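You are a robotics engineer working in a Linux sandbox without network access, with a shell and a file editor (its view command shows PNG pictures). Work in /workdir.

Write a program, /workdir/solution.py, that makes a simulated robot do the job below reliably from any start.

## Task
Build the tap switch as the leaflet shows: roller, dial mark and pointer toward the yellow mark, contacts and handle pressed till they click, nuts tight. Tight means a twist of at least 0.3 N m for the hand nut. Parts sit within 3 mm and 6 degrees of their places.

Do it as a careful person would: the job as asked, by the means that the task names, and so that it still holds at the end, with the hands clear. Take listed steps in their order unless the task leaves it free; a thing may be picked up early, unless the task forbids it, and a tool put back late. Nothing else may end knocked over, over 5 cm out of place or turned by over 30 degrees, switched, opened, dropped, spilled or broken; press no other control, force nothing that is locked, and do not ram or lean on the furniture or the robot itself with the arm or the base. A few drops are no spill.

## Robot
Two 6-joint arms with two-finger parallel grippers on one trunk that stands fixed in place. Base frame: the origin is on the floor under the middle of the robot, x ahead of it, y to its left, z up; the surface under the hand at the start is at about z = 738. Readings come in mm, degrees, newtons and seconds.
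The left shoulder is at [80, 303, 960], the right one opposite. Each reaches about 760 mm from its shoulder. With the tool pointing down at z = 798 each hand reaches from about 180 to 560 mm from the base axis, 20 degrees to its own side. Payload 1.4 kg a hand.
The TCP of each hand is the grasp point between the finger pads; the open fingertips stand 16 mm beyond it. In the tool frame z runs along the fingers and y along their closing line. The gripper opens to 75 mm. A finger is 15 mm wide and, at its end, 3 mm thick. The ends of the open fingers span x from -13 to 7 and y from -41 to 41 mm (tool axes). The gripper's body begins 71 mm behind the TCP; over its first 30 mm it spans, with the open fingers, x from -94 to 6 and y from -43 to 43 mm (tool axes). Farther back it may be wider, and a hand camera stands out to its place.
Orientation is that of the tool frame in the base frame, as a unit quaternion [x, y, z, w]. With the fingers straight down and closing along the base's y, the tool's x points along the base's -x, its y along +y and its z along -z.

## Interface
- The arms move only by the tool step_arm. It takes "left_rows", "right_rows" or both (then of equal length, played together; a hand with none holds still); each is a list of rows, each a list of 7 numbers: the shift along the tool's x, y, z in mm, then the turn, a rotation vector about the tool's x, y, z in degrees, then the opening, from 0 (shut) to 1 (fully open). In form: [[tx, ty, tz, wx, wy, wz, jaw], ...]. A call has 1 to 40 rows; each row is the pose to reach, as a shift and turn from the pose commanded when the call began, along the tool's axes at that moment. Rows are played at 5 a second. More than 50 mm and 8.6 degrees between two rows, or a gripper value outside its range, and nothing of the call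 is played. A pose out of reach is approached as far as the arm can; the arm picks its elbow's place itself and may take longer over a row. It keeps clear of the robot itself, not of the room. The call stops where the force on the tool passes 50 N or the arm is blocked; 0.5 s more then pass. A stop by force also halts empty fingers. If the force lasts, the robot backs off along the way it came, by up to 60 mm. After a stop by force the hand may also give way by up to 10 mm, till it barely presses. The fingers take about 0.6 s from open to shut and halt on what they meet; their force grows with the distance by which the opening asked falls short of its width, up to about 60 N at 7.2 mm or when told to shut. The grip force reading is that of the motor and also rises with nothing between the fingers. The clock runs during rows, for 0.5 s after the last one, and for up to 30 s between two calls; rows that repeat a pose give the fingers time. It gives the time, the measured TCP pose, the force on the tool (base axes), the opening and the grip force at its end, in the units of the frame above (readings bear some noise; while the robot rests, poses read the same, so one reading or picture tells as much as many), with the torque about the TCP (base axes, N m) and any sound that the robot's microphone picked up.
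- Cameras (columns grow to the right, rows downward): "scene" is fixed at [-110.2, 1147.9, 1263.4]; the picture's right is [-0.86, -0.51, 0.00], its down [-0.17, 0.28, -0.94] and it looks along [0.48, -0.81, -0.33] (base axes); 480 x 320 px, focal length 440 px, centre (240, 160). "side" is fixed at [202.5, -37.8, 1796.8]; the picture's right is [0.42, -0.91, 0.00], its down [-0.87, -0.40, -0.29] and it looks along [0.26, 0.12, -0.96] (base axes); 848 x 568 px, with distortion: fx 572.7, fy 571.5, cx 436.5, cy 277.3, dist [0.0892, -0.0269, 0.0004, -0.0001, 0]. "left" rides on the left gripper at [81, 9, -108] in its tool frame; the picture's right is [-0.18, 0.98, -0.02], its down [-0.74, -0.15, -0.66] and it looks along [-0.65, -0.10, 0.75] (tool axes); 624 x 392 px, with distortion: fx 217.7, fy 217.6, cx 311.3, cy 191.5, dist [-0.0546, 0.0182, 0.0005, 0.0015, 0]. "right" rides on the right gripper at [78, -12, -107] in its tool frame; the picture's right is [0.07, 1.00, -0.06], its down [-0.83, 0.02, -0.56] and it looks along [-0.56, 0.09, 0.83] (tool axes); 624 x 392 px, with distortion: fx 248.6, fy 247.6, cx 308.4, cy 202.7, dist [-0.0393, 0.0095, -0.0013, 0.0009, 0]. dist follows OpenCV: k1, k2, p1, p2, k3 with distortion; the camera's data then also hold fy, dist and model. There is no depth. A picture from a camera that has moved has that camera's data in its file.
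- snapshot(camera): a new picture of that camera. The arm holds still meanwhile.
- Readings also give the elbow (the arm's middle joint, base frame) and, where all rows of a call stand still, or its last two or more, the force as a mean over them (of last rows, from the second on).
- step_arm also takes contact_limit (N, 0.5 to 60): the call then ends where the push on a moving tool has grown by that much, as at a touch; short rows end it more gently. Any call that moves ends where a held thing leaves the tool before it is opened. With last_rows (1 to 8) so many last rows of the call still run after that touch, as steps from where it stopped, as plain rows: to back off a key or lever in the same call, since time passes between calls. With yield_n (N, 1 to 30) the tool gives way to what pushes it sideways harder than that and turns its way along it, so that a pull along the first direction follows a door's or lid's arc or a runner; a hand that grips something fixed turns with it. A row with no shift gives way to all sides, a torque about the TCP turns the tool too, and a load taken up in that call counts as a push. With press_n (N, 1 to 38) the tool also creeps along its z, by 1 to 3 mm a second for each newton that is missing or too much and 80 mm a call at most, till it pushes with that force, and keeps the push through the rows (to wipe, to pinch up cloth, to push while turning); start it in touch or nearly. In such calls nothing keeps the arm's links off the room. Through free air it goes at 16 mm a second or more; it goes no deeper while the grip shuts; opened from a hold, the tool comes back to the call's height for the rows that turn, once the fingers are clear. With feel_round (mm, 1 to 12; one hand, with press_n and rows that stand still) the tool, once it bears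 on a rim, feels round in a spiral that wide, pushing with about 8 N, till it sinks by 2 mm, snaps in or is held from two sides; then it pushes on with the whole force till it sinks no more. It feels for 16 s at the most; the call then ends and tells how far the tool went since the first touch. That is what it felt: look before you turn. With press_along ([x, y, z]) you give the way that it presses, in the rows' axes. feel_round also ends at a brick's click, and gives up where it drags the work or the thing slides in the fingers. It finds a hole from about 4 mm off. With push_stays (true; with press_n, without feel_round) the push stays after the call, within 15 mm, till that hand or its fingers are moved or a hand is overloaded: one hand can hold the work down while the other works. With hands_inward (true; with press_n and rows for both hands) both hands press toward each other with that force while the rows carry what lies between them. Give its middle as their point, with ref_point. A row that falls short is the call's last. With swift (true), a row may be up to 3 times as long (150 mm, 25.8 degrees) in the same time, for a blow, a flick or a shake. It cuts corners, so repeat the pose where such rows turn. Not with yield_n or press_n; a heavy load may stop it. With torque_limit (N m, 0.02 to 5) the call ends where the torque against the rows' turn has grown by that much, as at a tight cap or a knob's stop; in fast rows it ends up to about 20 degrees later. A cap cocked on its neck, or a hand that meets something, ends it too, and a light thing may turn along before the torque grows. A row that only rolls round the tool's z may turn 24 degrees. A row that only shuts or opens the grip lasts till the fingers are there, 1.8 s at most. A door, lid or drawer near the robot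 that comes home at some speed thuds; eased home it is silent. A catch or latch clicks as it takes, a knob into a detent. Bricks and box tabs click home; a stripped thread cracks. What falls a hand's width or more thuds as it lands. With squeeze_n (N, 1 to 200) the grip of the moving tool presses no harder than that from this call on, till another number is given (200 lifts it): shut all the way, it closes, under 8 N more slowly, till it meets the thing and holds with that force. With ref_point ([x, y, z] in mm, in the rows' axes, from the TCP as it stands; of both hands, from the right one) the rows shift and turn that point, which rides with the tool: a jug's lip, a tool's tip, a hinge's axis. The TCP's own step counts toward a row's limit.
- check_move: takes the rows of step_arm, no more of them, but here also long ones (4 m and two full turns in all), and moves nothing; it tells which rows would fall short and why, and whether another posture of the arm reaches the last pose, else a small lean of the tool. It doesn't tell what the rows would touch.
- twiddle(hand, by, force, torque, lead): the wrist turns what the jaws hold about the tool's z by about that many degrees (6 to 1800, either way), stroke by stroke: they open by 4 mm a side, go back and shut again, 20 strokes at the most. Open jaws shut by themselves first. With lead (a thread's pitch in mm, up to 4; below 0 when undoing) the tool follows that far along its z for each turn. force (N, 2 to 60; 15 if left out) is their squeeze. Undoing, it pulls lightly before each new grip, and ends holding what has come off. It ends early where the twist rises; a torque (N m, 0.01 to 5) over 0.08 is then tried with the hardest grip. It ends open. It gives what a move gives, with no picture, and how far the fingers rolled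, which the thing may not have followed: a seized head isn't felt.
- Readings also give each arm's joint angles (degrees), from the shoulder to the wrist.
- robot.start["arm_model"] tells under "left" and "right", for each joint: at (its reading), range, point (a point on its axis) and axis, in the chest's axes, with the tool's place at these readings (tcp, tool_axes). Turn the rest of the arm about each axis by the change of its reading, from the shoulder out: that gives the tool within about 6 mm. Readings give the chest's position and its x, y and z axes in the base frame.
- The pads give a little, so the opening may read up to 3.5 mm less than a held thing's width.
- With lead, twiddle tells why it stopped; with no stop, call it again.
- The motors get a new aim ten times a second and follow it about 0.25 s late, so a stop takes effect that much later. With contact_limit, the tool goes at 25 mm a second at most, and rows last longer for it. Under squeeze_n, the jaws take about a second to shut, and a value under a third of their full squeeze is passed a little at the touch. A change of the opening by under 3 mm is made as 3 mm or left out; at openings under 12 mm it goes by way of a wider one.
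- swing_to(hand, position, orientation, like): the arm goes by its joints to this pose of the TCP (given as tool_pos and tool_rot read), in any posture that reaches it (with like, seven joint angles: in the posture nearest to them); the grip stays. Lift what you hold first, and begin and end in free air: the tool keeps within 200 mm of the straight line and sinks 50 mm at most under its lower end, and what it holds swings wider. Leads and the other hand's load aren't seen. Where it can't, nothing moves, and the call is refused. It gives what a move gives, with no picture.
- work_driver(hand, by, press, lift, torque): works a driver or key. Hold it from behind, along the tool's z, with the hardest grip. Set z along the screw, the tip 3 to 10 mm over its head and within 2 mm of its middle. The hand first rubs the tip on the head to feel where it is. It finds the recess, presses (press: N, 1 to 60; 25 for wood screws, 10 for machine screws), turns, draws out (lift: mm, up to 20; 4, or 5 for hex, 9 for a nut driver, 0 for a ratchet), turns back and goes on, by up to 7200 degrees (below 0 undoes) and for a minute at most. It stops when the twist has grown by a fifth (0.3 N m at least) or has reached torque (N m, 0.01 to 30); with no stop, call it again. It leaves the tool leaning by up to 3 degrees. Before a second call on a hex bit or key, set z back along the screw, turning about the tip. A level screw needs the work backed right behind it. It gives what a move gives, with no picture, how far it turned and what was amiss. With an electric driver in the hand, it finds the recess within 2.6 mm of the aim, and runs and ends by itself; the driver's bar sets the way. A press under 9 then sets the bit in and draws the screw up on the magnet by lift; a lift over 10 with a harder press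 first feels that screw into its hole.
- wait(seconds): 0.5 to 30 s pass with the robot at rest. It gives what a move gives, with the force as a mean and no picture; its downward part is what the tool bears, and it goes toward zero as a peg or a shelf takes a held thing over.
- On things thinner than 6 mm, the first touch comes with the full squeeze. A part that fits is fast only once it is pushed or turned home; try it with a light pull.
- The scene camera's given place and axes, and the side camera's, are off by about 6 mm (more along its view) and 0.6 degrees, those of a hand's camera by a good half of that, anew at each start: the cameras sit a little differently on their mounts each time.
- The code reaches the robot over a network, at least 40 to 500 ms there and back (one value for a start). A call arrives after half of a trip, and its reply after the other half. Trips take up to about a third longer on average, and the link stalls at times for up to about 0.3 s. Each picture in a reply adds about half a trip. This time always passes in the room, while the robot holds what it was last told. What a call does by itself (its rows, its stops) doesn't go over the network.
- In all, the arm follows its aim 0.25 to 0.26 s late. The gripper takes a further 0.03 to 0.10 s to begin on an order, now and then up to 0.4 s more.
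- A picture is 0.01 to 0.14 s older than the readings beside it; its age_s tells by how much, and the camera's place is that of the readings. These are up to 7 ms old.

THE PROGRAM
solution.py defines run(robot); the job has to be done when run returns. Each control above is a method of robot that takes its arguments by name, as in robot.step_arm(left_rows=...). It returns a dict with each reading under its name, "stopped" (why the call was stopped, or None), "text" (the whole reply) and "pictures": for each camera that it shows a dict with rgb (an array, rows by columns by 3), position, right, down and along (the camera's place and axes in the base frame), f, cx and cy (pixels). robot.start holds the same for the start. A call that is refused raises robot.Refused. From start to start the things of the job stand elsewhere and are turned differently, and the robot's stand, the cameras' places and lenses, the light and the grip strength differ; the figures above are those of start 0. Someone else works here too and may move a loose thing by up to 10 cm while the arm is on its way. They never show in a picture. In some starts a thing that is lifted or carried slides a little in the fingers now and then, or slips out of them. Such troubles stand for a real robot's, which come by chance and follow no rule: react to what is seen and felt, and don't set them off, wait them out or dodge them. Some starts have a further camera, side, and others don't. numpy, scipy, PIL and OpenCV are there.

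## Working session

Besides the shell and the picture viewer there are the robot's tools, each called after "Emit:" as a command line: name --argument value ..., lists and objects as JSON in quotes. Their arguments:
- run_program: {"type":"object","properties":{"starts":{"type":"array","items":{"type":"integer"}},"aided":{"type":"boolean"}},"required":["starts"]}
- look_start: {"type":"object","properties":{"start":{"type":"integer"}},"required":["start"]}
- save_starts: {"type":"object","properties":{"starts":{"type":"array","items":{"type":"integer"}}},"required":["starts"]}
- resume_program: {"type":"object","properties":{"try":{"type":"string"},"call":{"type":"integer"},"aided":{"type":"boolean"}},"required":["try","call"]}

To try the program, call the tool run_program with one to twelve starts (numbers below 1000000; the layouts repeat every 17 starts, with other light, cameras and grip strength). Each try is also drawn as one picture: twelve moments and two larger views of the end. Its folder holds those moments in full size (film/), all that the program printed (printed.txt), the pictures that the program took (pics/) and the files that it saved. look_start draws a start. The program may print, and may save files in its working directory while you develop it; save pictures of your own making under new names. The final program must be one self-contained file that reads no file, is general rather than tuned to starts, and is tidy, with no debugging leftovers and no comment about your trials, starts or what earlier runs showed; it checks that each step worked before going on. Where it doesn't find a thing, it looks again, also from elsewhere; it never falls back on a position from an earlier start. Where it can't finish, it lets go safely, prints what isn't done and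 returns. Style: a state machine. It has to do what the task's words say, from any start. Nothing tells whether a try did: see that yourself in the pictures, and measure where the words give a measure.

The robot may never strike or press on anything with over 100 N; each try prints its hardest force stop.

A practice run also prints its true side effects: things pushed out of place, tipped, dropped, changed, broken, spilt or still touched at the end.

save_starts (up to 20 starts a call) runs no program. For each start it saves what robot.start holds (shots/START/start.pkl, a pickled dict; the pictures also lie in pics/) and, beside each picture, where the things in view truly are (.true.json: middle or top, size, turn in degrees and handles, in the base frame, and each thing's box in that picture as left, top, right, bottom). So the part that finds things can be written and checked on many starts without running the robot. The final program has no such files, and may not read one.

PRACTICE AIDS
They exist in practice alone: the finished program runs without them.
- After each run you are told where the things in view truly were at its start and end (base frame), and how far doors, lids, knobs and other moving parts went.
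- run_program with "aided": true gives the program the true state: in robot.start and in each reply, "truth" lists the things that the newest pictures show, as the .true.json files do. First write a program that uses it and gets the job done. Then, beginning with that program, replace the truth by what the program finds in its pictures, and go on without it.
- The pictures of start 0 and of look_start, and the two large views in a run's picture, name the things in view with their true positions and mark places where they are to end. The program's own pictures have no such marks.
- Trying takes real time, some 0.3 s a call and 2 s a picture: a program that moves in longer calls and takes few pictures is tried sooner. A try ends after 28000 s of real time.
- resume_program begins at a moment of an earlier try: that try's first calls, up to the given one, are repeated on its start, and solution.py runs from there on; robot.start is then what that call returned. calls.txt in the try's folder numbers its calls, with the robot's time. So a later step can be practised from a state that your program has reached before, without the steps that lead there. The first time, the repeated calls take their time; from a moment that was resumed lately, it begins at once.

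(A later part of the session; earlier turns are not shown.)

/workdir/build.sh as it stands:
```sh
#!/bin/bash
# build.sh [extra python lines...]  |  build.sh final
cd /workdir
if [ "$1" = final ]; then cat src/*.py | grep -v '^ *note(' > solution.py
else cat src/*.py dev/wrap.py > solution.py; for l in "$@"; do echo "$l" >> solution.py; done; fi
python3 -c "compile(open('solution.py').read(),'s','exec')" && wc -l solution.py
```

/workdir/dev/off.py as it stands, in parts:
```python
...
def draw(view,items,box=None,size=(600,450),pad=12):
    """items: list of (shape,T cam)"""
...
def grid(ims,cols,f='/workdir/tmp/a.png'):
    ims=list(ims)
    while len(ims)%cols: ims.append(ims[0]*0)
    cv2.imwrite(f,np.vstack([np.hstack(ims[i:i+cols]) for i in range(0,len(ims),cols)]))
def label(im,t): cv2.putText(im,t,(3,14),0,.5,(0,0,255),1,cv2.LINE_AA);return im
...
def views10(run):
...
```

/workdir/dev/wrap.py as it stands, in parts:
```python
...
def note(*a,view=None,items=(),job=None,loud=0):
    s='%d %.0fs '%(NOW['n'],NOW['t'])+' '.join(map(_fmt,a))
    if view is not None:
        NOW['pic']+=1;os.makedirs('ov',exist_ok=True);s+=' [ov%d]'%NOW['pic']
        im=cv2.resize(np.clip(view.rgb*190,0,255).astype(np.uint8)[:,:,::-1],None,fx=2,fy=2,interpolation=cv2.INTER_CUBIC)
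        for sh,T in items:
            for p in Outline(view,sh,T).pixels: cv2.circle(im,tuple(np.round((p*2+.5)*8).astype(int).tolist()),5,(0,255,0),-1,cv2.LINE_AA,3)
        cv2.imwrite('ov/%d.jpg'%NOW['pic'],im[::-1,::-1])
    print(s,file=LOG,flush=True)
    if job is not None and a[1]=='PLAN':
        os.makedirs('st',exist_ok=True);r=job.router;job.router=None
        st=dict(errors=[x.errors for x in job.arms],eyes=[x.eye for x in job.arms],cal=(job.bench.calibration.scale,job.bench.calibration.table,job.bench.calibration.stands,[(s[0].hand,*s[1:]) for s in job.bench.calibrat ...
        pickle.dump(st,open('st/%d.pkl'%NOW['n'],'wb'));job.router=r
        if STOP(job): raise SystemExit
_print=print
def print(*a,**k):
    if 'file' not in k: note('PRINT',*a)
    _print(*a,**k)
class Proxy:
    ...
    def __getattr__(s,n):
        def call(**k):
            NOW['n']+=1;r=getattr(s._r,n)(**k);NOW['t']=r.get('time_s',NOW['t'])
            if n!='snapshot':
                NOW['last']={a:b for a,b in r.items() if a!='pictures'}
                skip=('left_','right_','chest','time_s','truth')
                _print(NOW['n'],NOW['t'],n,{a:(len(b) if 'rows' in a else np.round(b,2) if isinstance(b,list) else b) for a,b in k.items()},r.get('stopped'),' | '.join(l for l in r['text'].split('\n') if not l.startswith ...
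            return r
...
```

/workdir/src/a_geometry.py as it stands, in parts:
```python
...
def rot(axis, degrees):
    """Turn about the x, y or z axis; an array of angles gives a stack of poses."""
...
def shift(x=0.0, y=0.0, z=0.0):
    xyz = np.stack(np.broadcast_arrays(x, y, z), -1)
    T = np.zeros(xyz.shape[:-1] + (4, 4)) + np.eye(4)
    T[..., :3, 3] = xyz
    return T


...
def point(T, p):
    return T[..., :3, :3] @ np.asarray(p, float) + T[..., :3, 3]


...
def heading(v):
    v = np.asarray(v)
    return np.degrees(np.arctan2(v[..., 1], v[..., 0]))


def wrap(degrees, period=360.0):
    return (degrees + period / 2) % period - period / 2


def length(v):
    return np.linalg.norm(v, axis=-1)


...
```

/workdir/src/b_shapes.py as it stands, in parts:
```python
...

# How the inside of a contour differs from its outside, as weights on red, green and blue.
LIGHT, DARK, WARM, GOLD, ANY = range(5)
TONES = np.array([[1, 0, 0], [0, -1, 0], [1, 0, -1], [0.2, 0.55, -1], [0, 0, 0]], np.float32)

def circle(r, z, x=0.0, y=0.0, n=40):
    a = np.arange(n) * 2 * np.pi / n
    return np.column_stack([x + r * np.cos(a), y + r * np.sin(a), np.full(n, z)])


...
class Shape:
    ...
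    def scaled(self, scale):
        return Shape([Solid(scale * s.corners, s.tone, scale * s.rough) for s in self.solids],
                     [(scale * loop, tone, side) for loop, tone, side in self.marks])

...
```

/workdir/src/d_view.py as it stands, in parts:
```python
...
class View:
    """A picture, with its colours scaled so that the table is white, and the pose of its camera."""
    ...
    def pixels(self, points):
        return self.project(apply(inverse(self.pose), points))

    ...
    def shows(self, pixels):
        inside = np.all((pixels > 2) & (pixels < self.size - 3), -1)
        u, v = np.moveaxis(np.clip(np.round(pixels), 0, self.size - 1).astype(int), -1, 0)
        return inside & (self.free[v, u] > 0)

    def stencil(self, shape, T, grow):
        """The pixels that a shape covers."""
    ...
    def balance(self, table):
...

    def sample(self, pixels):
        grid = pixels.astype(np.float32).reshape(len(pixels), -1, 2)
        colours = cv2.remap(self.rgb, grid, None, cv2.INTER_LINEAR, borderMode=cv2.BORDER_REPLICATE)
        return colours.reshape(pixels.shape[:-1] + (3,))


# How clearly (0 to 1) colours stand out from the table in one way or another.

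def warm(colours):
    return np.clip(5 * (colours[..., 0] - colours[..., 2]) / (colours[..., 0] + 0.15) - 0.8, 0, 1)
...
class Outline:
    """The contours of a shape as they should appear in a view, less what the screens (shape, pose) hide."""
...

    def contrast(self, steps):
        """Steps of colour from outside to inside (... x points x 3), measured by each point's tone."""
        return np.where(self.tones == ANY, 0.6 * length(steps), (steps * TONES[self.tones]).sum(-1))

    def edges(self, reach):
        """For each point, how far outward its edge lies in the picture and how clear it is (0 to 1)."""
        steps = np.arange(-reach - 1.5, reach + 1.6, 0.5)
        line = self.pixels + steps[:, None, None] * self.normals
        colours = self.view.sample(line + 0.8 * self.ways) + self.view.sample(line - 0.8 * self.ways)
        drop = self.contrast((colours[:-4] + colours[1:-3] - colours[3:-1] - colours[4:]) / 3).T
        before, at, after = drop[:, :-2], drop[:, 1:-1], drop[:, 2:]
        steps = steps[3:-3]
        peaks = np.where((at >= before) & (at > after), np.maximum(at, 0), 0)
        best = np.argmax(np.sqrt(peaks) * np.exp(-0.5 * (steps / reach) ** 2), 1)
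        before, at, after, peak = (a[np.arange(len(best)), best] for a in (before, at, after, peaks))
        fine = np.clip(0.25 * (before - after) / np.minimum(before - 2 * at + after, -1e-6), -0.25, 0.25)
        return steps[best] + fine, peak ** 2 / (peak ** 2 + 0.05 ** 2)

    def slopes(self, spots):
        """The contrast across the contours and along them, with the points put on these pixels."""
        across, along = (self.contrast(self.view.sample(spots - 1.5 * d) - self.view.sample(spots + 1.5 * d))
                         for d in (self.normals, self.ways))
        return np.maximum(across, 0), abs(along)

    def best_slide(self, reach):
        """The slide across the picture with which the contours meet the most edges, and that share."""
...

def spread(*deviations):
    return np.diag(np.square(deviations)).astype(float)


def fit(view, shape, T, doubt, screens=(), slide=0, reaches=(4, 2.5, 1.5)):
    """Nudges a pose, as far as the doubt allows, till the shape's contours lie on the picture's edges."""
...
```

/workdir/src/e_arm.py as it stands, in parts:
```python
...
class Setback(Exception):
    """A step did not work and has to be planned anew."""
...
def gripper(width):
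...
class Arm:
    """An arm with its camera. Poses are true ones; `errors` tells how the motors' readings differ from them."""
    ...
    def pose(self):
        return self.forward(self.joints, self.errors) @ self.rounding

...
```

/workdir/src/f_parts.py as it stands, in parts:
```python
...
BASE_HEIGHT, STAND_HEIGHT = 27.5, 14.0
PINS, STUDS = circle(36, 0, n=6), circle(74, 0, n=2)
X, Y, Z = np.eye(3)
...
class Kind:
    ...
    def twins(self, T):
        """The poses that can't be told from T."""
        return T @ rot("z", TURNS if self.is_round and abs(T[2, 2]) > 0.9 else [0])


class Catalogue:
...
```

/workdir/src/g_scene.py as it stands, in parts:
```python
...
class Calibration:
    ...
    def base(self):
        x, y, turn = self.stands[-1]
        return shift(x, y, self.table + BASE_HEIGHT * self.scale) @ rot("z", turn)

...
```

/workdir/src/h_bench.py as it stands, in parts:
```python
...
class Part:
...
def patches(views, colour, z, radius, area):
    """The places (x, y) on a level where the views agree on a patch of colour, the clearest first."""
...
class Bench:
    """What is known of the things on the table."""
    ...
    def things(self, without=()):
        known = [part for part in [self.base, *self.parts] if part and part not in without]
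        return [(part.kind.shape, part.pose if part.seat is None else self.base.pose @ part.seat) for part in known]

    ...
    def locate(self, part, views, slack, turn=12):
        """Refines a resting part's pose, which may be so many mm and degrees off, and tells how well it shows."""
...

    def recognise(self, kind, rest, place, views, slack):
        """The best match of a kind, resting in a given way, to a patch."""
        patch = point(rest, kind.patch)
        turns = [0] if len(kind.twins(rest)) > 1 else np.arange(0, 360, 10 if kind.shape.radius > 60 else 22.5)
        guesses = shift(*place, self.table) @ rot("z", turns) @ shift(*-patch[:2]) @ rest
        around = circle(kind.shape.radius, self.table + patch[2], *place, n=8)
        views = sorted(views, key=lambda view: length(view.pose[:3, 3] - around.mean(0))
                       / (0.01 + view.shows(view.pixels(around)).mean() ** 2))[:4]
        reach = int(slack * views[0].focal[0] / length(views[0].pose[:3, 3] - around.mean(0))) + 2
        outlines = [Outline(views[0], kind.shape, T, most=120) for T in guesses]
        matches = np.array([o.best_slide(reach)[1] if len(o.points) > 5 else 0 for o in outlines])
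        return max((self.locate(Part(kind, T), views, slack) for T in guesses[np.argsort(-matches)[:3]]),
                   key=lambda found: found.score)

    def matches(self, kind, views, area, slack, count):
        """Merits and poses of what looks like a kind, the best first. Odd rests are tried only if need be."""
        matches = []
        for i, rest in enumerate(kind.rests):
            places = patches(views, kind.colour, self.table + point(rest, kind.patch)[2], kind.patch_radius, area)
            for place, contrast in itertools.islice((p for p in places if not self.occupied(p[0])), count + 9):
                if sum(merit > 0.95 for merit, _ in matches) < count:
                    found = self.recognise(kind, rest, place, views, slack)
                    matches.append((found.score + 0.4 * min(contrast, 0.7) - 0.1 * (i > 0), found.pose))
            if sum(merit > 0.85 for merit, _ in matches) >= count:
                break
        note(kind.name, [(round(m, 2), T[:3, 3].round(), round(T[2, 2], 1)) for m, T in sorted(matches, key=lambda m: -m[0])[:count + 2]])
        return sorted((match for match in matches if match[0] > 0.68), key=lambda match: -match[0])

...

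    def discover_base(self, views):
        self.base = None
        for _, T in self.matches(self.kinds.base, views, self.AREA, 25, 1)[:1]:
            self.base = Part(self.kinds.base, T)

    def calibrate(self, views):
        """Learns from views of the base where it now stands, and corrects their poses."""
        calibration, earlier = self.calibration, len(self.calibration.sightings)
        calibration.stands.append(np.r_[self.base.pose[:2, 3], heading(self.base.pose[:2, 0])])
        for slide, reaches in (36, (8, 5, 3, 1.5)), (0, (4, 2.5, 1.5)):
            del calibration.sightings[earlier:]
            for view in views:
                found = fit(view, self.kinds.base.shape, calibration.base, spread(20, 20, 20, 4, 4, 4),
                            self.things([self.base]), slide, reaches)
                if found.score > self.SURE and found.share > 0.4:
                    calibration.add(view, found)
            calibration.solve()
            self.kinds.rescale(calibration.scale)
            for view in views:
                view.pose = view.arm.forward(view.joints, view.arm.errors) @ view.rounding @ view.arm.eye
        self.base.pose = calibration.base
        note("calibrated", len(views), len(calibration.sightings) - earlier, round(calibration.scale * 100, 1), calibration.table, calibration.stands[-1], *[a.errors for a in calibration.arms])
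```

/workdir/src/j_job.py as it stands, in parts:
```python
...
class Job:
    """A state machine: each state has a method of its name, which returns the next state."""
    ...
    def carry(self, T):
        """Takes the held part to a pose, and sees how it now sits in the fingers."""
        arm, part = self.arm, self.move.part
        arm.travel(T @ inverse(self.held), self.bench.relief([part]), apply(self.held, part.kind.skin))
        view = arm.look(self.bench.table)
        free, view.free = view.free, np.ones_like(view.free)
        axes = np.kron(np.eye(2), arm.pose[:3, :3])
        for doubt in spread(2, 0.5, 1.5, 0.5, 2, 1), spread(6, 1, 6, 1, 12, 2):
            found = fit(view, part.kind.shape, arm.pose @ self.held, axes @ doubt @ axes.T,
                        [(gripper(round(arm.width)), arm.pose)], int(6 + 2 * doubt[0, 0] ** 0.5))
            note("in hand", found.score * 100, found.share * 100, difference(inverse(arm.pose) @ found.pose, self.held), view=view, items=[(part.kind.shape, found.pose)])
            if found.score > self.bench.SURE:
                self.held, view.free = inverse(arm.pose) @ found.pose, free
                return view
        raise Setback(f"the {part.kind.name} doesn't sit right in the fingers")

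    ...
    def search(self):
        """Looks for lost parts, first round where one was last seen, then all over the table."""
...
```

```bash
cd /workdir && ls runs/013_start11 runs/013_start11/pics | head -80; cat dev/off.py; cat mont.py; sed -n 45,62p runs/013_start11/texts.txt | cut -c1-300
```

```text
runs/013_start11:
calls.txt
film
film.png
notes.txt
ov
pics
printed.txt
solution.py
st
texts.txt

runs/013_start11/pics:
000_left.json
000_left.png
000_right.json
000_right.png
000_scene.json
000_scene.png
000_side.json
000_side.png
008_left.json
008_left.png
010_left.json
010_left.png
013_left.json
013_left.png
015_left.json
015_left.png
018_left.json
018_left.png
020_left.json
020_left.png
023_left.json
023_left.png
028_right.json
028_right.png
030_right.json
030_right.png
033_right.json
033_right.png
036_right.json
036_right.png
038_right.json
038_right.png
041_right.json
041_right.png
043_right.json
043_right.png
046_right.json
046_right.png
049_right.json
049_right.png
054_right.json
054_right.png
057_right.json
057_right.png
062_left.json
062_left.png
065_left.json
065_left.png
068_left.json
068_left.png
071_left.json
071_left.png
075_right.json
075_right.png
086_right.json
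086_right.png
089_right.json
089_right.png
091_right.json
091_right.png
095_right.json
095_right.png
099_left.json
099_left.png
103_left.json
103_left.png
105_left.json
import pickle,glob,sys,time,os,json
for f in sorted(glob.glob('/workdir/src/*.py')): exec(compile(open(f).read(),f,'exec'))
def note(*a): pass
np.set_printoptions(precision=2,suppress=True,linewidth=200)
def shots(run):
    S,log=pickle.load(open(f'/workdir/runs/{run}/log.pkl','rb'));last=S;out=[]
    for n,k,r in log:
        if 'time_s' in r: last=r
        if n=='snapshot': out.append((k['camera'],r['pictures'][k['camera']],last))
    return S,out
def tool(r,h): return pose(r[h+'_tool_pos'],Rotation.from_quat(r[h+'_tool_rot']).as_matrix())
def draw(view,items,box=None,size=(600,450),pad=12):
    """items: list of (shape,T cam)"""
    ol=[Outline(view,s,T,spacing=1.5) for s,T in items]
    px=np.vstack([o.pixels for o in ol])
    if box is None:
        lo=px.min(0)-pad if len(px) else np.zeros(2);hi=px.max(0)+pad if len(px) else view.size
    else: lo,hi=np.array(box[:2]),np.array(box[2:])
    c=(lo+hi)/2;k=min(np.array(size)/(hi-lo))
    M=np.array([[-k,0,size[0]/2+k*c[0]],[0,-k,size[1]/2+k*c[1]]])
    im=cv2.warpAffine(np.clip(view.rgb*(190 if view.rgb.max()<20 else 1),0,255).astype(np.uint8)[:,:,::-1].copy(),M,size,flags=cv2.INTER_CUBIC)
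    for p in px@M[:,:2].T+M[:,2]: cv2.circle(im,tuple(np.round(p*8).astype(int).tolist()),6,(0,255,0),-1,cv2.LINE_AA,3)
    return im
def grid(ims,cols,f='/workdir/tmp/a.png'):
    ims=list(ims)
    while len(ims)%cols: ims.append(ims[0]*0)
    cv2.imwrite(f,np.vstack([np.hstack(ims[i:i+cols]) for i in range(0,len(ims),cols)]))
def label(im,t): cv2.putText(im,t,(3,14),0,.5,(0,0,255),1,cv2.LINE_AA);return im
NOM={'tap switch base':[190,135,92],'dial plate':[180,86,8],'rotor':[26,42.5,67],'pointer handle':[22,60,24],'spacer':[22,22,44]}
def true_scale(tr):
    a=[(t['size'][i],NOM[t['name']][i]) for t in tr if t['name'] in NOM for i in range(3)];a=np.array(a);return a[:,0]@a[:,1]/(a[:,1]@a[:,1])
def refine_geometry(make,G,names,obs,iters=4,spread=[3,3,3,1,1,1],reach=2.0,sig=3.0):
    """obs: list of [view,T(cam),scale]; joint fit of geometry and per-view pose"""
    from scipy.spatial import cKDTree
    for it in range(iters):
        n=len(names);H=np.eye(n+5)/sig**2;g=np.zeros(n+5);cache={};sc=[]
        for o in obs:
            view,T,s=o
            if s not in cache: cache[s]=[make(G,s)]+[make({**G,k:G[k]+.1},s) for k in names]
            sh=cache[s]
            f=fit(sh[0],[(view,lambda d:T@nudged(np.eye(4),d),())],spread,reaches=(2.5,1.5));T=o[1]=T@nudged(np.eye(4),f.values);sc.append(f.score)
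            ol=Outline(view,sh[0],T)
            if len(ol.points)<10: continue
            off,cl=ol.edges(reach);w=cl/(1+(off/(.55*reach))**2)**2
            cols=[];eye=inverse(T)[:3,3]
            for s2 in sh:
                P,Tn,to=s2.contours(eye,.3)
                d,i=cKDTree(np.c_[P,Tn*1.5,to*9]).query(np.c_[ol.points,ol.tangents*1.5,ol.tones*9])
                cols.append(np.where(d<.3,((view.project(apply(T,P[i]))-ol.pixels)*ol.normals).sum(1),np.nan))
            Ag=np.nan_to_num((np.array(cols[1:])-cols[0]).T/.1);Ag=np.c_[Ag,np.eye(5)[ol.tones]]
            Ap=np.array([((view.project(apply(T@nudged(np.eye(4),d*.01),ol.points))-ol.pixels)*ol.normals).sum(1)/.01 for d in np.eye(6)]).T
            Hp=np.linalg.inv(Ap.T@(Ap*w[:,None])+np.diag(1/np.array(spread)**2.));B=Ag.T@(Ap*w[:,None])
            H+=Ag.T@(Ag*w[:,None])-B@Hp@B.T;g+=Ag.T@(w*off)-B@Hp@(Ap.T@(w*off))
        d=np.linalg.solve(H,g)
        for k,x in zip(names,d): G[k]+=x
        print(it,'score %.3f'%np.mean(sc),'swell',d[n:],'step',abs(d[:n]).max().round(2),flush=True)
    print({k:round(float(v),2) for k,v in G.items()})
def joints(r,h):
    q=np.array(r[h+'_joint angles']);s=1 if h=='left' else -1
    return np.array([-s*q[0],q[1],q[3],q[4],s*(q[5]-90),-s*q[6]])
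def root(S,h): return shift(*(np.array(S['chest position'])+[60,300 if h=='left' else -300,0]))
def refine2(make,G,names,groups,reaches=(3,2,2,1.5),sig=3.0,swell_sig=.1):
    """groups: dict(sights=[(view,placed,key,screens)],spread,values)"""
    from scipy.spatial import cKDTree
    G0=dict(G);n=len(names);sw=np.zeros(5)
    for reach in reaches:
        P0=np.diag(1/np.r_[[sig]*n,[swell_sig]*5]**2);H=P0.copy();g=-P0@np.r_[[G[k]-G0[k] for k in names],sw];cache={};sc=[];back=[]
        for gr in groups:
            x=gr['values'];m=len(x);Hp=np.diag(1/np.array(gr['spread'])**2.);gp=-Hp@x;B=np.zeros((n+5,m));s1=[]
            for view,placed,s,screens in gr['sights']:
                if s not in cache: cache[s]=[make(G,s)]+[make({**G,k:G[k]+.1},s) for k in names]
                sh=cache[s];T=placed(x);ol=Outline(view,sh[0],T,screens)
                if len(ol.points)<10: continue
                off,cl=ol.edges(reach);off=off-sw[ol.tones];w=cl/(1+(off/(.55*reach))**2)**2;s1.append(np.mean(cl*(abs(off)<1)))
                cols=[];eye=inverse(T)[:3,3]
                for s2 in sh:
                    P,Tn,to=s2.contours(eye,.3)
                    d,i=cKDTree(np.c_[P,Tn*1.5,to*9]).query(np.c_[ol.points,ol.tangents*1.5,ol.tones*9])
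                    cols.append(np.where(d<.3,((view.project(apply(T,P[i]))-ol.pixels)*ol.normals).sum(1),np.nan))
                Ag=np.nan_to_num((np.array(cols[1:])-cols[0]).T/.1);Ag=np.c_[Ag,np.eye(5)[ol.tones]]
                Ap=np.array([((view.project(apply(placed(x+d*.01),ol.points))-ol.pixels)*ol.normals).sum(1)/.01 for d in np.eye(m)]).T
                Hp+=Ap.T@(Ap*w[:,None]);B+=Ag.T@(Ap*w[:,None]);gp+=Ap.T@(w*off);H+=Ag.T@(Ag*w[:,None]);g+=Ag.T@(w*off)
            Hi=np.linalg.inv(Hp);H-=B@Hi@B.T;g-=B@Hi@gp;back.append((Hi,B,gp));sc+=s1;gr['score']=np.mean(s1) if s1 else 0
        d=np.linalg.solve(H,g);sw+=d[n:]
        for gr,(Hi,B,gp) in zip(groups,back): gr['values']=gr['values']+Hi@(gp-B.T@d)
        for k,x in zip(names,d): G[k]+=x
        print(reach,'score %.3f'%np.mean(sc),'swell',sw,'step',abs(d[:n]).max().round(2),flush=True)
    print({k:round(float(v),2) for k,v in G.items()})
    print('sd',{k:round(float(v),2) for k,v in zip(names,np.sqrt(np.diag(np.linalg.inv(H))))})

class Stub:
    Refused=Exception
    def __init__(s,S): s.start=S
    def snapshot(s,camera): return {'pictures':{camera:s.pic}}
def views10(run):
    S,log=pickle.load(open(f'/workdir/runs/{run}/log.pkl','rb'));rb=Stub(S);arms={h:Arm(rb,h) for h in HANDS};V=[];TR={}
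    for tag,h,rb.pic,q,rd,w,tr in log:
        a=arms[h];a.joints,a.reading,a.width=q,rd,w;a.rounding=inverse(chain(a.mount,q)[-1])@rd;a.grip=lambda x:0
        for t in tr: TR[(t['name'],tuple(t['centre']))]=t
        if tag=='eye': a.find_eye(738)
        else: v=a.look(738);v.tag=tag;V.append(v)
    return list(arms.values()),V,list(TR.values())
#!/usr/bin/env python3
"""mont.py out cols scale [crop=x0,y0,x1,y1] [rot] files..."""
import sys,cv2,numpy as np,os
a=sys.argv[1:];out=a[0];cols=int(a[1]);sc=float(a[2]);a=a[3:]
crop=None;rot=False
while a and (a[0].startswith('crop=') or a[0]=='rot'):
    if a[0]=='rot': rot=True
    else: crop=list(map(int,a[0][5:].split(',')))
    a=a[1:]
ims=[]
for f in a:
    im=cv2.imread(f)
    if crop: im=im[crop[1]:crop[3],crop[0]:crop[2]]
    if rot: im=im[::-1,::-1].copy()
    im=cv2.resize(im,None,fx=sc,fy=sc,interpolation=cv2.INTER_CUBIC if sc>1 else cv2.INTER_AREA)
    if ims: im=cv2.resize(im,ims[0].shape[1::-1])
    cv2.putText(im,os.path.basename(f)[:-4],(3,14),0,.5,(0,0,255),1,cv2.LINE_AA);ims.append(im)
while len(ims)%cols: ims.append(ims[0]*0)
cv2.imwrite(out,np.vstack([np.hstack(ims[i:i+cols]) for i in range(0,len(ims),cols)]))
72 209.3 step_arm {'right_rows': 20} None right joints allow a turn about the tool's z of: [120.0, -120.0] {"right joints allow a turn about the tool's z of": [120.0, -120.0]}
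73 217.8 step_arm {'left_rows': 37} None left joints allow a turn about the tool's z of: [10.0, -220.0] {"left joints allow a turn about the tool's z of": [10.0, -220.0]}
75 227.6 step_arm {'left_rows': 40} None left joints allow a turn about the tool's z of: [180.0, -60.0] {"left joints allow a turn about the tool's z of": [180.0, -60.0]}
76 230.8 step_arm {'left_rows': 11} None left joints allow a turn about the tool's z of: [240.0, -10.0] {"left joints allow a turn about the tool's z of": [240.0, -10.0]}
78 235.3 step_arm {'left_rows': 15} None left joints allow a turn about the tool's z of: [210.0, -20.0] {"left joints allow a turn about the tool's z of": [210.0, -20.0]}
80 243.4 step_arm {'left_rows': 33} None left joints allow a turn about the tool's z of: [10.0, -230.0] {"left joints allow a turn about the tool's z of": [10.0, -230.0]}
82 254.5 step_arm {'left_rows': 35} None left joints allow a turn about the tool's z of: [120.0, -120.0] {"left joints allow a turn about the tool's z of": [120.0, -120.0]}
83 261.7 step_arm {'right_rows': 31} None right joints allow a turn about the tool's z of: [190.0, -60.0] {"right joints allow a turn about the tool's z of": [190.0, -60.0]}
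85 264.0 step_arm {'right_rows': 4} None right joints allow a turn about the tool's z of: [190.0, -60.0] {"right joints allow a turn about the tool's z of": [190.0, -60.0]}
86 265.1 step_arm {'right_rows': 1} None right joints allow a turn about the tool's z of: [190.0, -60.0] {"right joints allow a turn about the tool's z of": [190.0, -60.0]}
87 267.0 step_arm {'right_rows': 2, 'squeeze_n': 200} None right joints allow a turn about the tool's z of: [190.0, -60.0] {"right joints allow a turn about the tool's z of": [190.0, -60.0]}
88 272.8 step_arm {'right_rows': 24} None right joints allow a turn about the tool's z of: [210.0, -30.0] {"right joints allow a turn about the tool's z of": [210.0, -30.0]}
89 273.8 step_arm {'right_rows': 1} None right joints allow a turn about the tool's z of: [210.0, -30.0] {"right joints allow a turn about the tool's z of": [210.0, -30.0]}
90 275.1 step_arm {'right_rows': 2} None right joints allow a turn about the tool's z of: [210.0, -30.0] {"right joints allow a turn about the tool's z of": [210.0, -30.0]}
91 276.8 step_arm {'right_rows': 4} None right joints allow a turn about the tool's z of: [210.0, -30.0] {"right joints allow a turn about the tool's z of": [210.0, -30.0]}
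92 284.4 step_arm {'right_rows': 33} None right joints allow a turn about the tool's z of: [10.0, -240.0] {"right joints allow a turn about the tool's z of": [10.0, -240.0]}
94 290.5 step_arm {'right_rows': 23} None right joints allow a turn about the tool's z of: [40.0, -200.0] {"right joints allow a turn about the tool's z of": [40.0, -200.0]}
96 296.7 step_arm {'right_rows': 23} None right joints allow a turn about the tool's z of: [50.0, -180.0] {"right joints allow a turn about the tool's z of": [50.0, -180.0]}
```

```bash
cd /workdir && df -h . | tail -1; a=$(ls runs/013_start11/pics/*.png | tail -1); b=$(ls runs/013_start9/pics/*.png | tail -1); c=$(ls runs/013_start11/pics/*.png | tail -3 | head -1); python3 mont.py tmp/a.png 3 6 crop=275,140,345,215 rot $a $b $c; cat tmp/c1.py; tail -5 runs/013_start11/calls.txt | cut -c1-200
```

```text
/dev/vda        252G  2.6G   79G   4% /
exec(open('/workdir/dev/off.py').read());exec(open('/workdir/dev/gparts.py').read())
def calibrated(run,tags=('survey','cal'),verbose=True):
    arms,V,TR=views10(run);b=[t for t in TR if 'base' in t['name']][0];V=[v for v in V if v.joints[2]>40]
    C=Calibration(arms);C.stands=[np.r_[b['centre'][:2],b['yaw']]];t0=time.time()
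    for rnd in range(2):
        C.sightings=[];sh=make_base(GP['base'],C.scale);sc=[]
        for v in V:
            if v.tag not in tags: continue
            v.pose=v.arm.forward(v.joints,v.arm.errors)@v.rounding@v.arm.eye
            f=fit(v,sh,C.base,spread(20,20,20,4,4,4),(),*((36,(8,5,3,1.5)) if rnd==0 else (0,(4,2.5,1.5))));sc.append(f.score)
            if f.score>.6 and f.share>.4: C.add(v,f)
        C.solve()
    for v in V: v.pose=v.arm.forward(v.joints,v.arm.errors)@v.rounding@v.arm.eye
    if verbose: print(run,len(sc),len(C.sightings),'scale %.3f %.3f'%(C.scale,true_scale(TR)),'table %.1f'%(C.table-b['foot_top_z'][0]),C.stands[0]-np.r_[b['centre'][:2],b['yaw']],'t %.1f'%(time.time()-t0))
    return arms,V,TR,C
if __name__=='__main__':
  for run in ['010_start18','010_start2','010_start8','010_start10','010_start15']:
    P=[]
    for tags in (('survey',),('survey','cal')):
        arms,V,TR,C=calibrated(run,tags)
        for a in arms: print('   ',a.errors)
123 375.8 s step_arm
124 382.2 s step_arm
125 382.6 s snapshot
126 391.2 s step_arm
127 393.4 s step_arm
```

View /workdir/tmp/a.png

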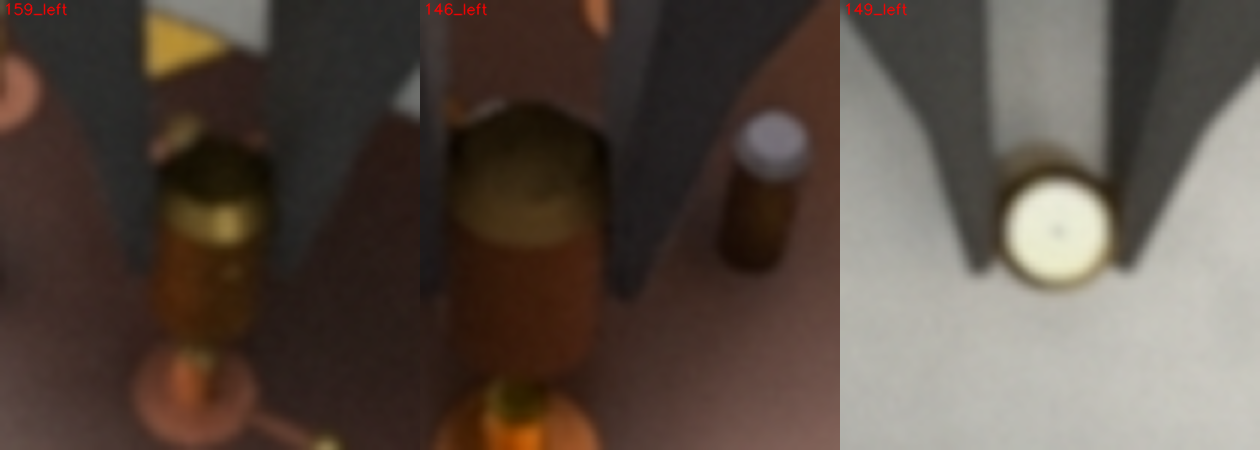

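```bash
cd /workdir && python3 - <<'E'
import re
def sub(f,a,b,n=1):
    s=open(f).read();assert s.count(a)>=1,(f,a);open(f,'w').write(s.replace(a,b) if n==0 else s.replace(a,b,n))
sub('src/b_shapes.py','''as weights on red, green and blue.''','''as weights on red, green, blue and yellowness.''')
sub('src/b_shapes.py','''[[1, 0, 0], [0, -1, 0], [1, 0, -1], [0.2, 0.55, -1], [0, 0, 0]]''','''[[1, 0, 0, 0], [0, -1, 0, 0], [1, 0, -1, 0], [0.15, 0.4, -0.75, 0.4], [0, 0, 0, 0]]''')
sub('src/d_view.py','''    def contrast(self, steps):
        """Steps of colour from outside to inside (... x points x 3), measured by each point's tone."""
        return np.where(self.tones == ANY, 0.6 * length(steps), (steps * TONES[self.tones]).sum(-1))
''','''    def sample(self, pixels):
        colours = self.view.sample(pixels)
        green, blue = colours[..., 1:2], colours[..., 2:]
        return np.concatenate([colours, (green - blue) / (green + blue + 0.2)], -1)

    def contrast(self, steps):
        """Steps of colour from outside to inside (... x points x 4), measured by each point's tone."""
        return np.where(self.tones == ANY, 0.6 * length(steps[..., :3]), (steps * TONES[self.tones]).sum(-1))
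''')
sub('src/d_view.py','self.view.sample(line + 0.8 * self.ways) + self.view.sample(line - 0.8 * self.ways)','self.sample(line + 0.8 * self.ways) + self.sample(line - 0.8 * self.ways)')
sub('src/d_view.py','self.view.sample(spots - 1.5 * d) - self.view.sample(spots + 1.5 * d)','self.sample(spots - 1.5 * d) - self.sample(spots + 1.5 * d)')
s=open('src/h_bench.py').read()
a=s.index('    def recognise(');b=s.index('    def matches(')
s=s[:a]+'''    def guesses(self, kind, rest, place, views, slack):
        """The likeliest poses of a kind that rests in a given way with its patch at a place, and the best views of it."""
        patch = point(rest, kind.patch)
        turns = [0] if len(kind.twins(rest)) > 1 else np.arange(0, 360, 10 if kind.shape.radius > 60 else 22.5)
        guesses = shift(*place, self.table) @ rot("z", turns) @ shift(*-patch[:2]) @ rest
        around = circle(kind.shape.radius, self.table + patch[2], *place, n=8)
        views = sorted(views, key=lambda view: length(view.pose[:3, 3] - around.mean(0))
                       / (0.01 + view.shows(view.pixels(around)).mean() ** 2))[:4]
        reach = int(slack * views[0].focal[0] / length(views[0].pose[:3, 3] - around.mean(0))) + 2
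        outlines = [Outline(views[0], kind.shape, T, most=120) for T in guesses]
        matches = np.array([o.best_slide(reach)[1] if len(o.points) > 5 else 0 for o in outlines])
        return guesses[np.argsort(-matches)[:3]], views

'''+s[b:]
s=s.replace('''                    found = self.recognise(kind, rest, place, views, slack)
''','''                    guesses, nearest = self.guesses(kind, rest, place, views, slack)
                    found = best_fit(self.locate(Part(kind, T), nearest, slack) for T in guesses)
''')
a=s.index('    def discover_base(');b=s.index('    def calibrate(')
s=s[:a]+'''    def discover_base(self, views):
        """Finds the base roughly, in views whose poses may still be some degrees off."""
        kind, self.base = self.kinds.base, None
        for place, _ in patches(views, kind.colour, self.table + BASE_HEIGHT, kind.patch_radius, self.AREA)[:4]:
            for view in self.guesses(kind, kind.rests[0], place, views, 0)[1]:
                found = best_fit(fit(view, kind.shape, T, spread(30, 30, 20, 4, 4, 6), (), 40, (8, 5, 3, 1.5))
                                 for T in self.guesses(kind, kind.rests[0], place, [view], 40)[0])
                either_way = found.pose @ rot("z", [0, 180])
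                marks = view.pixels(point(either_way, MARK * self.calibration.scale))
                yellow = view.sample(marks) @ (0, 1, -1)
                note("base", place, found.score * 100, found.pose[:3, 3], yellow * 100, view.shows(marks))
                if found.score > self.SURE and view.shows(marks).all() and np.ptp(yellow) > 0.15:
                    self.base = Part(kind, either_way[yellow.argmax()])
                    return

'''+s[b:]
open('src/h_bench.py','w').write(s)
sub('src/d_view.py','''def spread(''','''def best_fit(fits):
    return max(fits, key=lambda found: found.score)


def spread(''')
sub('src/f_parts.py','PINS, STUDS = circle(36, 0, n=6), circle(74, 0, n=2)','PINS, STUDS, MARK = circle(36, 0, n=6), circle(74, 0, n=2), np.array([0.0, -54, 0])')
E
cat > tmp/b1.py <<'E'
exec(open('/workdir/dev/off.py').read())
def note(*a,**k): print('   ',*a)
for run in ['010_start18','010_start2','010_start8','010_start10','010_start15']:
    arms,V,TR=views10(run);b=[t for t in TR if 'base' in t['name']][0];V=[v for v in V if v.tag=='survey']
    B=Bench(arms);t=time.time();B.discover_base(V);print(run,B.base and (B.base.pose[:3,3],heading(B.base.pose[:2,0])),b['centre'],b['yaw'],time.time()-t)
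for run in ['013_start11','013_start9','013_start14']:
    V=[]
    fs=[f for f in sorted(glob.glob(f'/workdir/runs/{run}/pics/*.png')) if '000_' not in f][:14]
    for f in fs[1:7]+fs[8:]:
        j=json.load(open(f[:-3]+'json'));j['rgb']=cv2.imread(f)[:,:,::-1];v=View(j);v.balance(738);V.append(v)
    B=Bench(arms);t=time.time();B.discover_base(V);print(run,B.base and (B.base.pose[:3,3],heading(B.base.pose[:2,0])),time.time()-t)
E
python3 tmp/b1.py
```

```text
    base [528.  -8.] 87.19561696052551 [543.88  -1.25 762.4 ] [96.19 10.63] [ True  True]
010_start18 (array([543.88,  -1.25, 762.4 ]), np.float64(-88.21565120967627)) [540.0, -12.0, 793.0] -91.0 0.8730225563049316
    base [547.5 -60. ] 87.04839944839478 [552.01 -43.43 779.39] [58.64  4.55] [ True  True]
010_start2 (array([552.01, -43.43, 779.39]), np.float64(-111.32799454543976)) [539.0, -63.0, 781.0] -109.0 1.0639188289642334
    base [541.   63.5] 85.17701029777527 [563.89  59.33 738.83] [101.82   9.21] [ True  True]
010_start8 (array([563.89,  59.33, 738.83]), np.float64(-76.34237505666286)) [551.0, 75.0, 782.0] -74.0 0.8646178245544434
    base [651.5 -27.5] 81.81633949279785 [641.5  -40.34 792.23] [53.33  9.49] [ True  True]
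010_start10 (array([641.5 , -40.34, 792.23]), np.float64(-104.5772217460705)) [652.0, -41.0, 793.0] -103.0 1.0511088371276855
    base [573.5 -21. ] 83.7860643863678 [579.73 -15.05 762.54] [59.11  2.46] [ True  True]
010_start15 (array([579.73, -15.05, 762.54]), np.float64(53.64725156099712)) [567.0, -27.0, 790.0] 51.0 0.9212563037872314
    base [ 398.  -118.5] 84.43424701690674 [ 393.22 -120.78  782.09] [60.28  0.12] [ True  True]
013_start11 (array([ 393.22, -120.78,  782.09]), np.float64(-3.3738958599079028)) 0.899010419845581
    base [ 521.5 -112. ] 78.64829897880554 [ 527.25 -106.16  762.17] [91.03 11.81] [ True  True]
013_start9 (array([ 527.25, -106.16,  762.17]), np.float64(-74.07384561911636)) 0.7882087230682373
    base [476.  -14.5] 70.16589045524597 [458.48 -11.38 765.49] [36.77  1.92] [ True  True]
013_start14 (array([458.48, -11.38, 765.49]), np.float64(178.30448744428693)) 0.9607415199279785
```

```bash
cd /workdir && cat > dev/ed.py <<'E'
import glob
def _f(k): return [f for f in sorted(glob.glob('/workdir/src/*.py')) if f.split('/')[-1].startswith(k)][0] if len(k)==1 else '/workdir/'+k
def sub(k,a,b):
    f=_f(k);s=open(f).read();assert s.count(a)==1,(f,s.count(a),a);open(f,'w').write(s.replace(a,b))
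def cut(k,a,b,new):
    """replace from start of a up to start of b"""
    f=_f(k);s=open(f).read();assert s.count(a)==1,(f,s.count(a),a);i=s.index(a);j=s.index(b,i+1) if b else len(s);open(f,'w').write(s[:i]+new+s[j:])
E
python3 - <<'E'
exec(open('/workdir/dev/ed.py').read())
sub('dev/wrap.py','''        cv2.imwrite('ov/%d.jpg'%NOW['pic'],im[::-1,::-1])
''','''        cv2.imwrite('ov/%d.jpg'%NOW['pic'],im[::-1,::-1])
        pickle.dump(dict(text=s,k=view.k,view={a:b for a,b in view.__dict__.items() if a not in('rgb','free','arm')},scale=JOB[0].bench.calibration.scale,table=JOB[0].bench.table,
            items=[(_name(sh),T) for sh,T in items],fit=NOW.get('fit'),things=[(_name(sh),T) for sh,T in JOB[0].bench.things()]),open('ov/%d.pkl'%NOW['pic'],'wb'))
''')
sub('dev/wrap.py','''_print=print
''','''JOB=[]
_init=Job.__init__
def _init2(s,r): JOB.append(s);_init(s,r)
Job.__init__=_init2
def _name(sh):
    K=JOB[0].bench.kinds
    return ([k.name for k in [K.base,*K.order] if k.shape is sh]+['gripper'])[0]
_fit=fit
def fit(view,shape,T,doubt,screens=(),*a,**k):
    NOW['fit']=(_name(shape),T,doubt,[(_name(s),S) for s,S in screens],a,k,bool(view.free.all()))
    return _fit(view,shape,T,doubt,screens,*a,**k)
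_look=Arm.look
def _look2(s,table):
    v=_look(s,table);v.k,v.width,v.tool,v.hand,v.truth=NOW['n'],s.width,s.pose,s.hand,NOW['truth']
    v.white=NOW['rgb'].reshape(-1,3).mean(0)/v.rgb.reshape(-1,3).mean(0,dtype=float);os.makedirs('lk',exist_ok=True)
    cv2.imwrite('lk/%d.png'%v.k,NOW['rgb'][:,:,::-1],[cv2.IMWRITE_PNG_COMPRESSION,1])
    pickle.dump({a:b for a,b in v.__dict__.items() if a not in('rgb','free','arm')},open('lk/%d.pkl'%v.k,'wb'))
    return v
Arm.look=_look2
_print=print
''')
sub('dev/wrap.py','''            if n!='snapshot':
''','''            if n=='snapshot': NOW['rgb']=r['pictures'][k['camera']]['rgb'];NOW['truth']=r.get('truth',[])
            else:
''')
sub('dev/wrap.py',"skip=('left_','right_','chest','time_s','truth')","skip=('left_','right_','chest','time_s','truth','left joints allow','right joints allow');h=k.get('hand') or ('left' if 'left_rows' in k else 'right')")
sub('dev/wrap.py',"r.get('stopped'),' | '","r.get(h+'_tool_pos'),r.get(h+'_width'),r.get(h+'_wrist_force'),r.get('stopped') or '',' | '")
sub('j','''        raise Setback(f"the {part.kind.name} doesn't sit right in the fingers")''','''        view.free = free
        return view''')
E
cat >> dev/off.py <<'E'
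_K={}
def load_view(run,k,meta=None):
    v=View.__new__(View);v.__dict__.update(meta or pickle.load(open(f'/workdir/runs/{run}/lk/{k}.pkl','rb')))
    v.rgb=(cv2.imread(f'/workdir/runs/{run}/lk/{k}.png')[:,:,::-1]/v.white).astype(np.float32);v.free=np.ones(v.rgb.shape[:2],np.uint8)
    v.free=1-v.stencil(gripper(round(v.width)),v.tool,2);return v
def load_ov(run,n):
    d=pickle.load(open(f'/workdir/runs/{run}/ov/{n}.pkl','rb'));v=load_view(run,d['k'],d['view'])
    if d['scale'] not in _K:
        if 0 not in _K: _K[0]=Catalogue()
        _K[d['scale']]={k.name:k.model.scaled(d['scale']) for k in [_K[0].base,*_K[0].order]}
    S={**_K[d['scale']],'gripper':gripper(round(v.width))};d['v']=v;d['S']=S
    d['names']=[n for n,T in d['items']]
    d['items']=[(S[n],T) for n,T in d['items']];d['things']=[(S[n],T) for n,T in d['things']]
    n,T,doubt,scr,a,k,fr=d['fit'];d['args']=(v,S[n],T,doubt,[(S[m],M) for m,M in scr],*a)
    if fr: v.free[:]=1
    return d
E
cat > ov.py <<'E'
#!/usr/bin/env python3
"""ov.py run n1 n2 .. (or regex) : zoomed overlays -> tmp/a.png"""
exec(open('/workdir/dev/off.py').read());import re
run=sys.argv[1];a=sys.argv[2:];pad=int(os.environ.get('PAD',25))
if not a[0].isdigit(): a=[re.search(r'\[ov(\d+)',l)[1] for l in open(f'/workdir/runs/{run}/notes.txt') if re.search(a[0],l) and '[ov' in l]
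n=len(a);cols=1 if n==1 else 2 if n<=4 else 3 if n<=6 else 4 if n<=12 else 6;w=min(1200//cols,700)
grid([label(draw(d['v'],d['items'][-1:] if not os.environ.get('ALL') else d['items'],size=(w,w*3//4),pad=pad),k+' '+' '.join(d['text'].split()[2:6])) for k in a for d in [load_ov(run,k)]],cols)
E
chmod +x ov.py; ./build.sh "RESUME=('013_start9',110)" "STOP=lambda job: sum(p.seat is not None for p in job.bench.parts)>=3"
```

```text
1519 solution.py
```

Emit:
resume_program --try "013_start9" --call 110 --aided true

```text
start 9: the program ran to its end; ended at 453 s after 56 calls; force stops 0; side effects: none; picture: runs/014_start9/film.png
truly, at the start (base frame, mm): tap switch base middle [506.0, -113.0, 776.0], turned -71.0 degrees; rotor middle [586.0, 245.0, 764.0], turned -88.0 degrees; spacer middle [556.0, 120.0, 753.0], turned -117.0 degrees; spacer middle [352.0, -152.0, 753.0], turned 92.0 degrees; dial plate middle [569.0, -343.0, 750.0], turned -102.0 degrees; fixed contact middle [338.0, 77.0, 739.0], turned -83.0 degrees; fixed contact middle [400.0, 43.0, 739.0], turned 133.0 degrees; fixed contact middle [478.0, 116.0, 739.0], turned -24.0 degrees; fixed contact middle [482.0, -393.0, 739.0], turned -163.0 degrees; fixed contact middle [439.0, 256.0, 739.0], turned 111.0 degrees; fixed contact middle [572.0, 171.0, 739.0], turned -138.0 degrees; hand nut middle [314.0, -45.0, 741.0], turned 59.0 degrees; hand nut middle [406.0, -356.0, 741.0], turned 64.0 degrees; pointer handle middle [621.0, -117.0, 744.0], turned 164.0 degrees
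truly, at the end (base frame, mm): tap switch base middle [355.0, 25.0, 776.0], turned -18.0 degrees; rotor middle [586.0, 245.0, 764.0], turned -88.0 degrees; spacer middle [556.0, 120.0, 753.0], turned -117.0 degrees; spacer middle [352.0, -152.0, 753.0], turned 92.0 degrees; dial plate middle [569.0, -343.0, 750.0], turned -102.0 degrees; fixed contact middle [329.0, 2.0, 770.0], turned 130.0 degrees; fixed contact middle [322.0, 36.0, 771.0], turned -162.0 degrees; fixed contact middle [478.0, 116.0, 739.0], turned -24.0 degrees; fixed contact middle [482.0, -393.0, 739.0], turned -163.0 degrees; fixed contact middle [348.0, 59.0, 771.0], turned -49.0 degrees; fixed contact middle [572.0, 171.0, 739.0], turned -138.0 degrees; hand nut middle [370.0, -254.0, 741.0], turned 112.0 degrees; hand nut middle [406.0, -356.0, 741.0], turned 64.0 degrees; pointer handle middle [621.0, -117.0, 744.0], turned 164.0 degrees
```

```bash
cd /workdir; grep -v STATE runs/014_start9/notes.txt | cut -c1-200; grep -A3 -B1 feel_round runs/014_start9/texts.txt | cut -c1-900; ./ov.py 014_start9 'in hand|seated'
```

```text
116 298s left contact Move 0.1 83.0 100.0 [391.5 140.9 732.2] [ 1.7  1.8 -1.   0.   0.  -5.4] [ov1]
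117 301s down [ 0.2 -0.2 -0.2 -0.1  0.1 -0.3]
118 303s gripped 12.5 13.6 [-0.4  0.1 -0.4  0.1  0.1 -0.1]
120 309s in hand 35.8 40.8 [ 0.1 -0.  -0.2  0.   0.3  0. ] [ov2]
120 309s in hand 36.4 40.0 [ 0.4 -0.  -0.2  0.1  1.4 -0. ] [ov3]
120 309s base 87.7 75.7 [-0.8 -1.  -1.1 -0.2  0.2  0.1] [ov4]
121 310s above [ 0.1  0.1 15.6 -0.2 -0.   0.1]
122 329s felt [-0.5  0.6 -1.8 -1.7 -2.5  0.4] 
123 330s relaxed [311.8  31.9 785.7]
126 333s seated contact 88.4 57.4 [0.  0.  1.2 0.1 0.  0.1] [ov5]
130 344s right contact Move 0.1 84.2 100.0 [ 252.  -139.2  732.4] [ 3.5 -0.1 -0.8 -0.   0.  -0.5] [ov6]
131 347s down [-0.5  1.1 -0.1 -0.2 -0.1 -0. ]
132 349s gripped 12.5 13.6 [-1.4 -0.  -1.  -0.3 -0.   0.2]
134 356s in hand 52.7 34.5 [-1.2  0.1 -0.3  0.  -0.4  0. ] [ov7]
134 356s base 85.0 74.7 [-0.3 -0.7 -1.  -0.2  0.3  0. ] [ov8]
135 358s above [-0.7 -0.3 15.9  0.1  0.1 -0. ]
136 373s felt [ 0.1  0.2 -1.3 -0.2  0.6  0.1] 
137 374s relaxed [319.5  -3.1 784.6]
140 377s seated contact 86.6 36.3 [-0.  -0.   1.3  0.  -0.   0.1] [ov9]
143 392s left contact Move 1.5 86.9 100.0 [434.8 241.  740. ] [ 1.6 -1.3 -0.1 -0.  -0.   0.8] [ov10]
144 395s down [-2.  -2.   0.8 -0.3  0.4  0.2]
147 398s gripped 12.5 13.6 [ 0.7 -0.8  0.8 -0.3 -0.4 -0.1]
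149 405s in hand 85.0 34.3 [ 0.4 -0.1 -0.2 -0.  -1.1 -0.1] [ov11]
150 407s set [-2.3 -1.7  0.4 -0.1  0.9  0. ] [390.  140.  734.6] [-2.   0.5  0.4  9.2 -1.6 -0. ]
154 413s left contact Move 0.1 85.8 100.0 [388.5 139.5 733.6] [ 0.7  1.2 -1.   0.   0.  -9.3] [ov12]
155 416s down [-0.7 -1.9 -0.4 -0.2  0.3 -0.3]
156 418s gripped 12.5 13.6 [-1.5 -1.9 -0.8 -0.1  0.6  0. ]
158 426s in hand 40.2 34.3 [ 0.2 -0.2  0.2 -0.  -0.   0. ] [ov13]
158 426s in hand 42.8 34.3 [-0.4 -0.1  1.4 -0.   0.7 -0. ] [ov14]
158 426s base 80.8 76.6 [ 0.7 -0.4 -0.8  0.1 -0.1  0. ] [ov15]
161 430s above [-0.1 -0.3 15.1 -0.1  0.2  0.1]
162 449s felt [ 0.2  1.1 -1.5 -0.9 -1.8 -0.2] 
163 450s relaxed [339.8  57.9 786.5]
166 453s seated contact 82.8 56.3 [ 0.1 -0.   0.9  0.1 -0.   0.2] [ov16]
166 453s cpu 3.9 MB 124
121 310.5 step_arm {'left_rows': 3} [319.4, 28.5, 800.9] 12.5 [0.1, 0.9, -0.1]   {}
122 329.4 step_arm {'left_rows': 3, 'press_n': 36, 'feel_round': 5, 'press_along': array([0., 0., 1.])} [319.0, 28.5, 783.6] 12.5 [0.5, 1.8, 8.8]  the left tool went since the first touch: [-0.7, 0.5, 0.0] {'the left tool went since the first touch': [-0.7, 0.5, 0.0]}
123 330.4 swing_to {'hand': 'left', 'position': array([319. ,  28.5, 783.6]), 'orientation': array([-0.2,  1. , -0. ,  0. ])} [320.0, 28.6, 784.9] 12.5 [0.8, -0.9, 1.7]   {}
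124 331.7 step_arm {'left_rows': 2} [319.9, 28.6, 784.8] 27.5 [1.2, 0.3, 0.7]   {}
125 333.3 step_arm {'left_rows': 4} [319.9, 31.0, 828.4] 27.5 [0.3, 0.4, -0.8]   {}
--
135 358.0 step_arm {'right_rows': 3} [319.0, 14.8, 805.7] 12.5 [0.0, 0.1, -0.1]   {}
136 373.0 step_arm {'right_rows': 3, 'press_n': 36, 'feel_round': 5, 'press_along': array([0. , 0.1, 1. ])} [319.7, 15.8, 788.4] 12.8 [-1.3, -0.7, 0.3] stopped in row 3 (right hand): it sank and bears again, or is held from two sides; the commanded pose is now the measured one the right tool went since the first touch: [-0.1, 0.2, -1.1] | heard: snap | stopped in row 3 (right hand): it sank and bears again, or is held from two sides; the commanded pose is now the measured one {'the right tool went since the first touch': [-0.1, 0.2, -1.1], 'heard': 'snap', 'stopped in row 3 (right hand)': 'it sank and bears again, or is held from two sides; the commanded pose is now the measured one'}
137 374.0 swing_to {'hand': 'right', 'position': array([319.7,  15.8, 788.4]), 'orientation': array([ 0.9, -0.4, -0. , -0. ])} [319.1, 16.3, 788.7] 12.8 [-1.0, -1.4, -0.6]   {}
138 375.4 step_arm {'right_rows': 2} [319.5, 16.0, 788.6] 27.8 [0.0, 0.3, -0.5]   {}
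139 376.9 step_arm {'right_rows': 4} [320.4, 13.8, 833.2] 27.8 [-0.5, 0.5, -0.2]   {}
--
161 430.1 step_arm {'left_rows': 1} [349.4, 48.5, 802.5] 12.5 [-0.7, 0.5, -0.1]   {}
162 449.1 step_arm {'left_rows': 3, 'press_n': 36, 'feel_round': 5, 'press_along': array([-0., -0.,  1.])} [349.6, 49.5, 786.2] 12.5 [-1.3, -2.5, 11.5]  the left tool went since the first touch: [-0.6, 0.5, -0.3] {'the left tool went since the first touch': [-0.6, 0.5, -0.3]}
163 450.1 swing_to {'hand': 'left', 'position': array([349.6,  49.5, 786.2]), 'orientation': array([0.8, 0.6, 0. , 0. ])} [349.7, 49.3, 788.0] 12.5 [-0.4, 0.7, 0.7]   {}
164 451.4 step_arm {'left_rows': 2} [349.8, 48.8, 787.8] 27.5 [0.6, 0.1, 0.1]   {}
165 452.9 step_arm {'left_rows': 4} [349.6, 50.3, 831.5] 27.5 [-0.9, -0.4, -0.4]   {}
```

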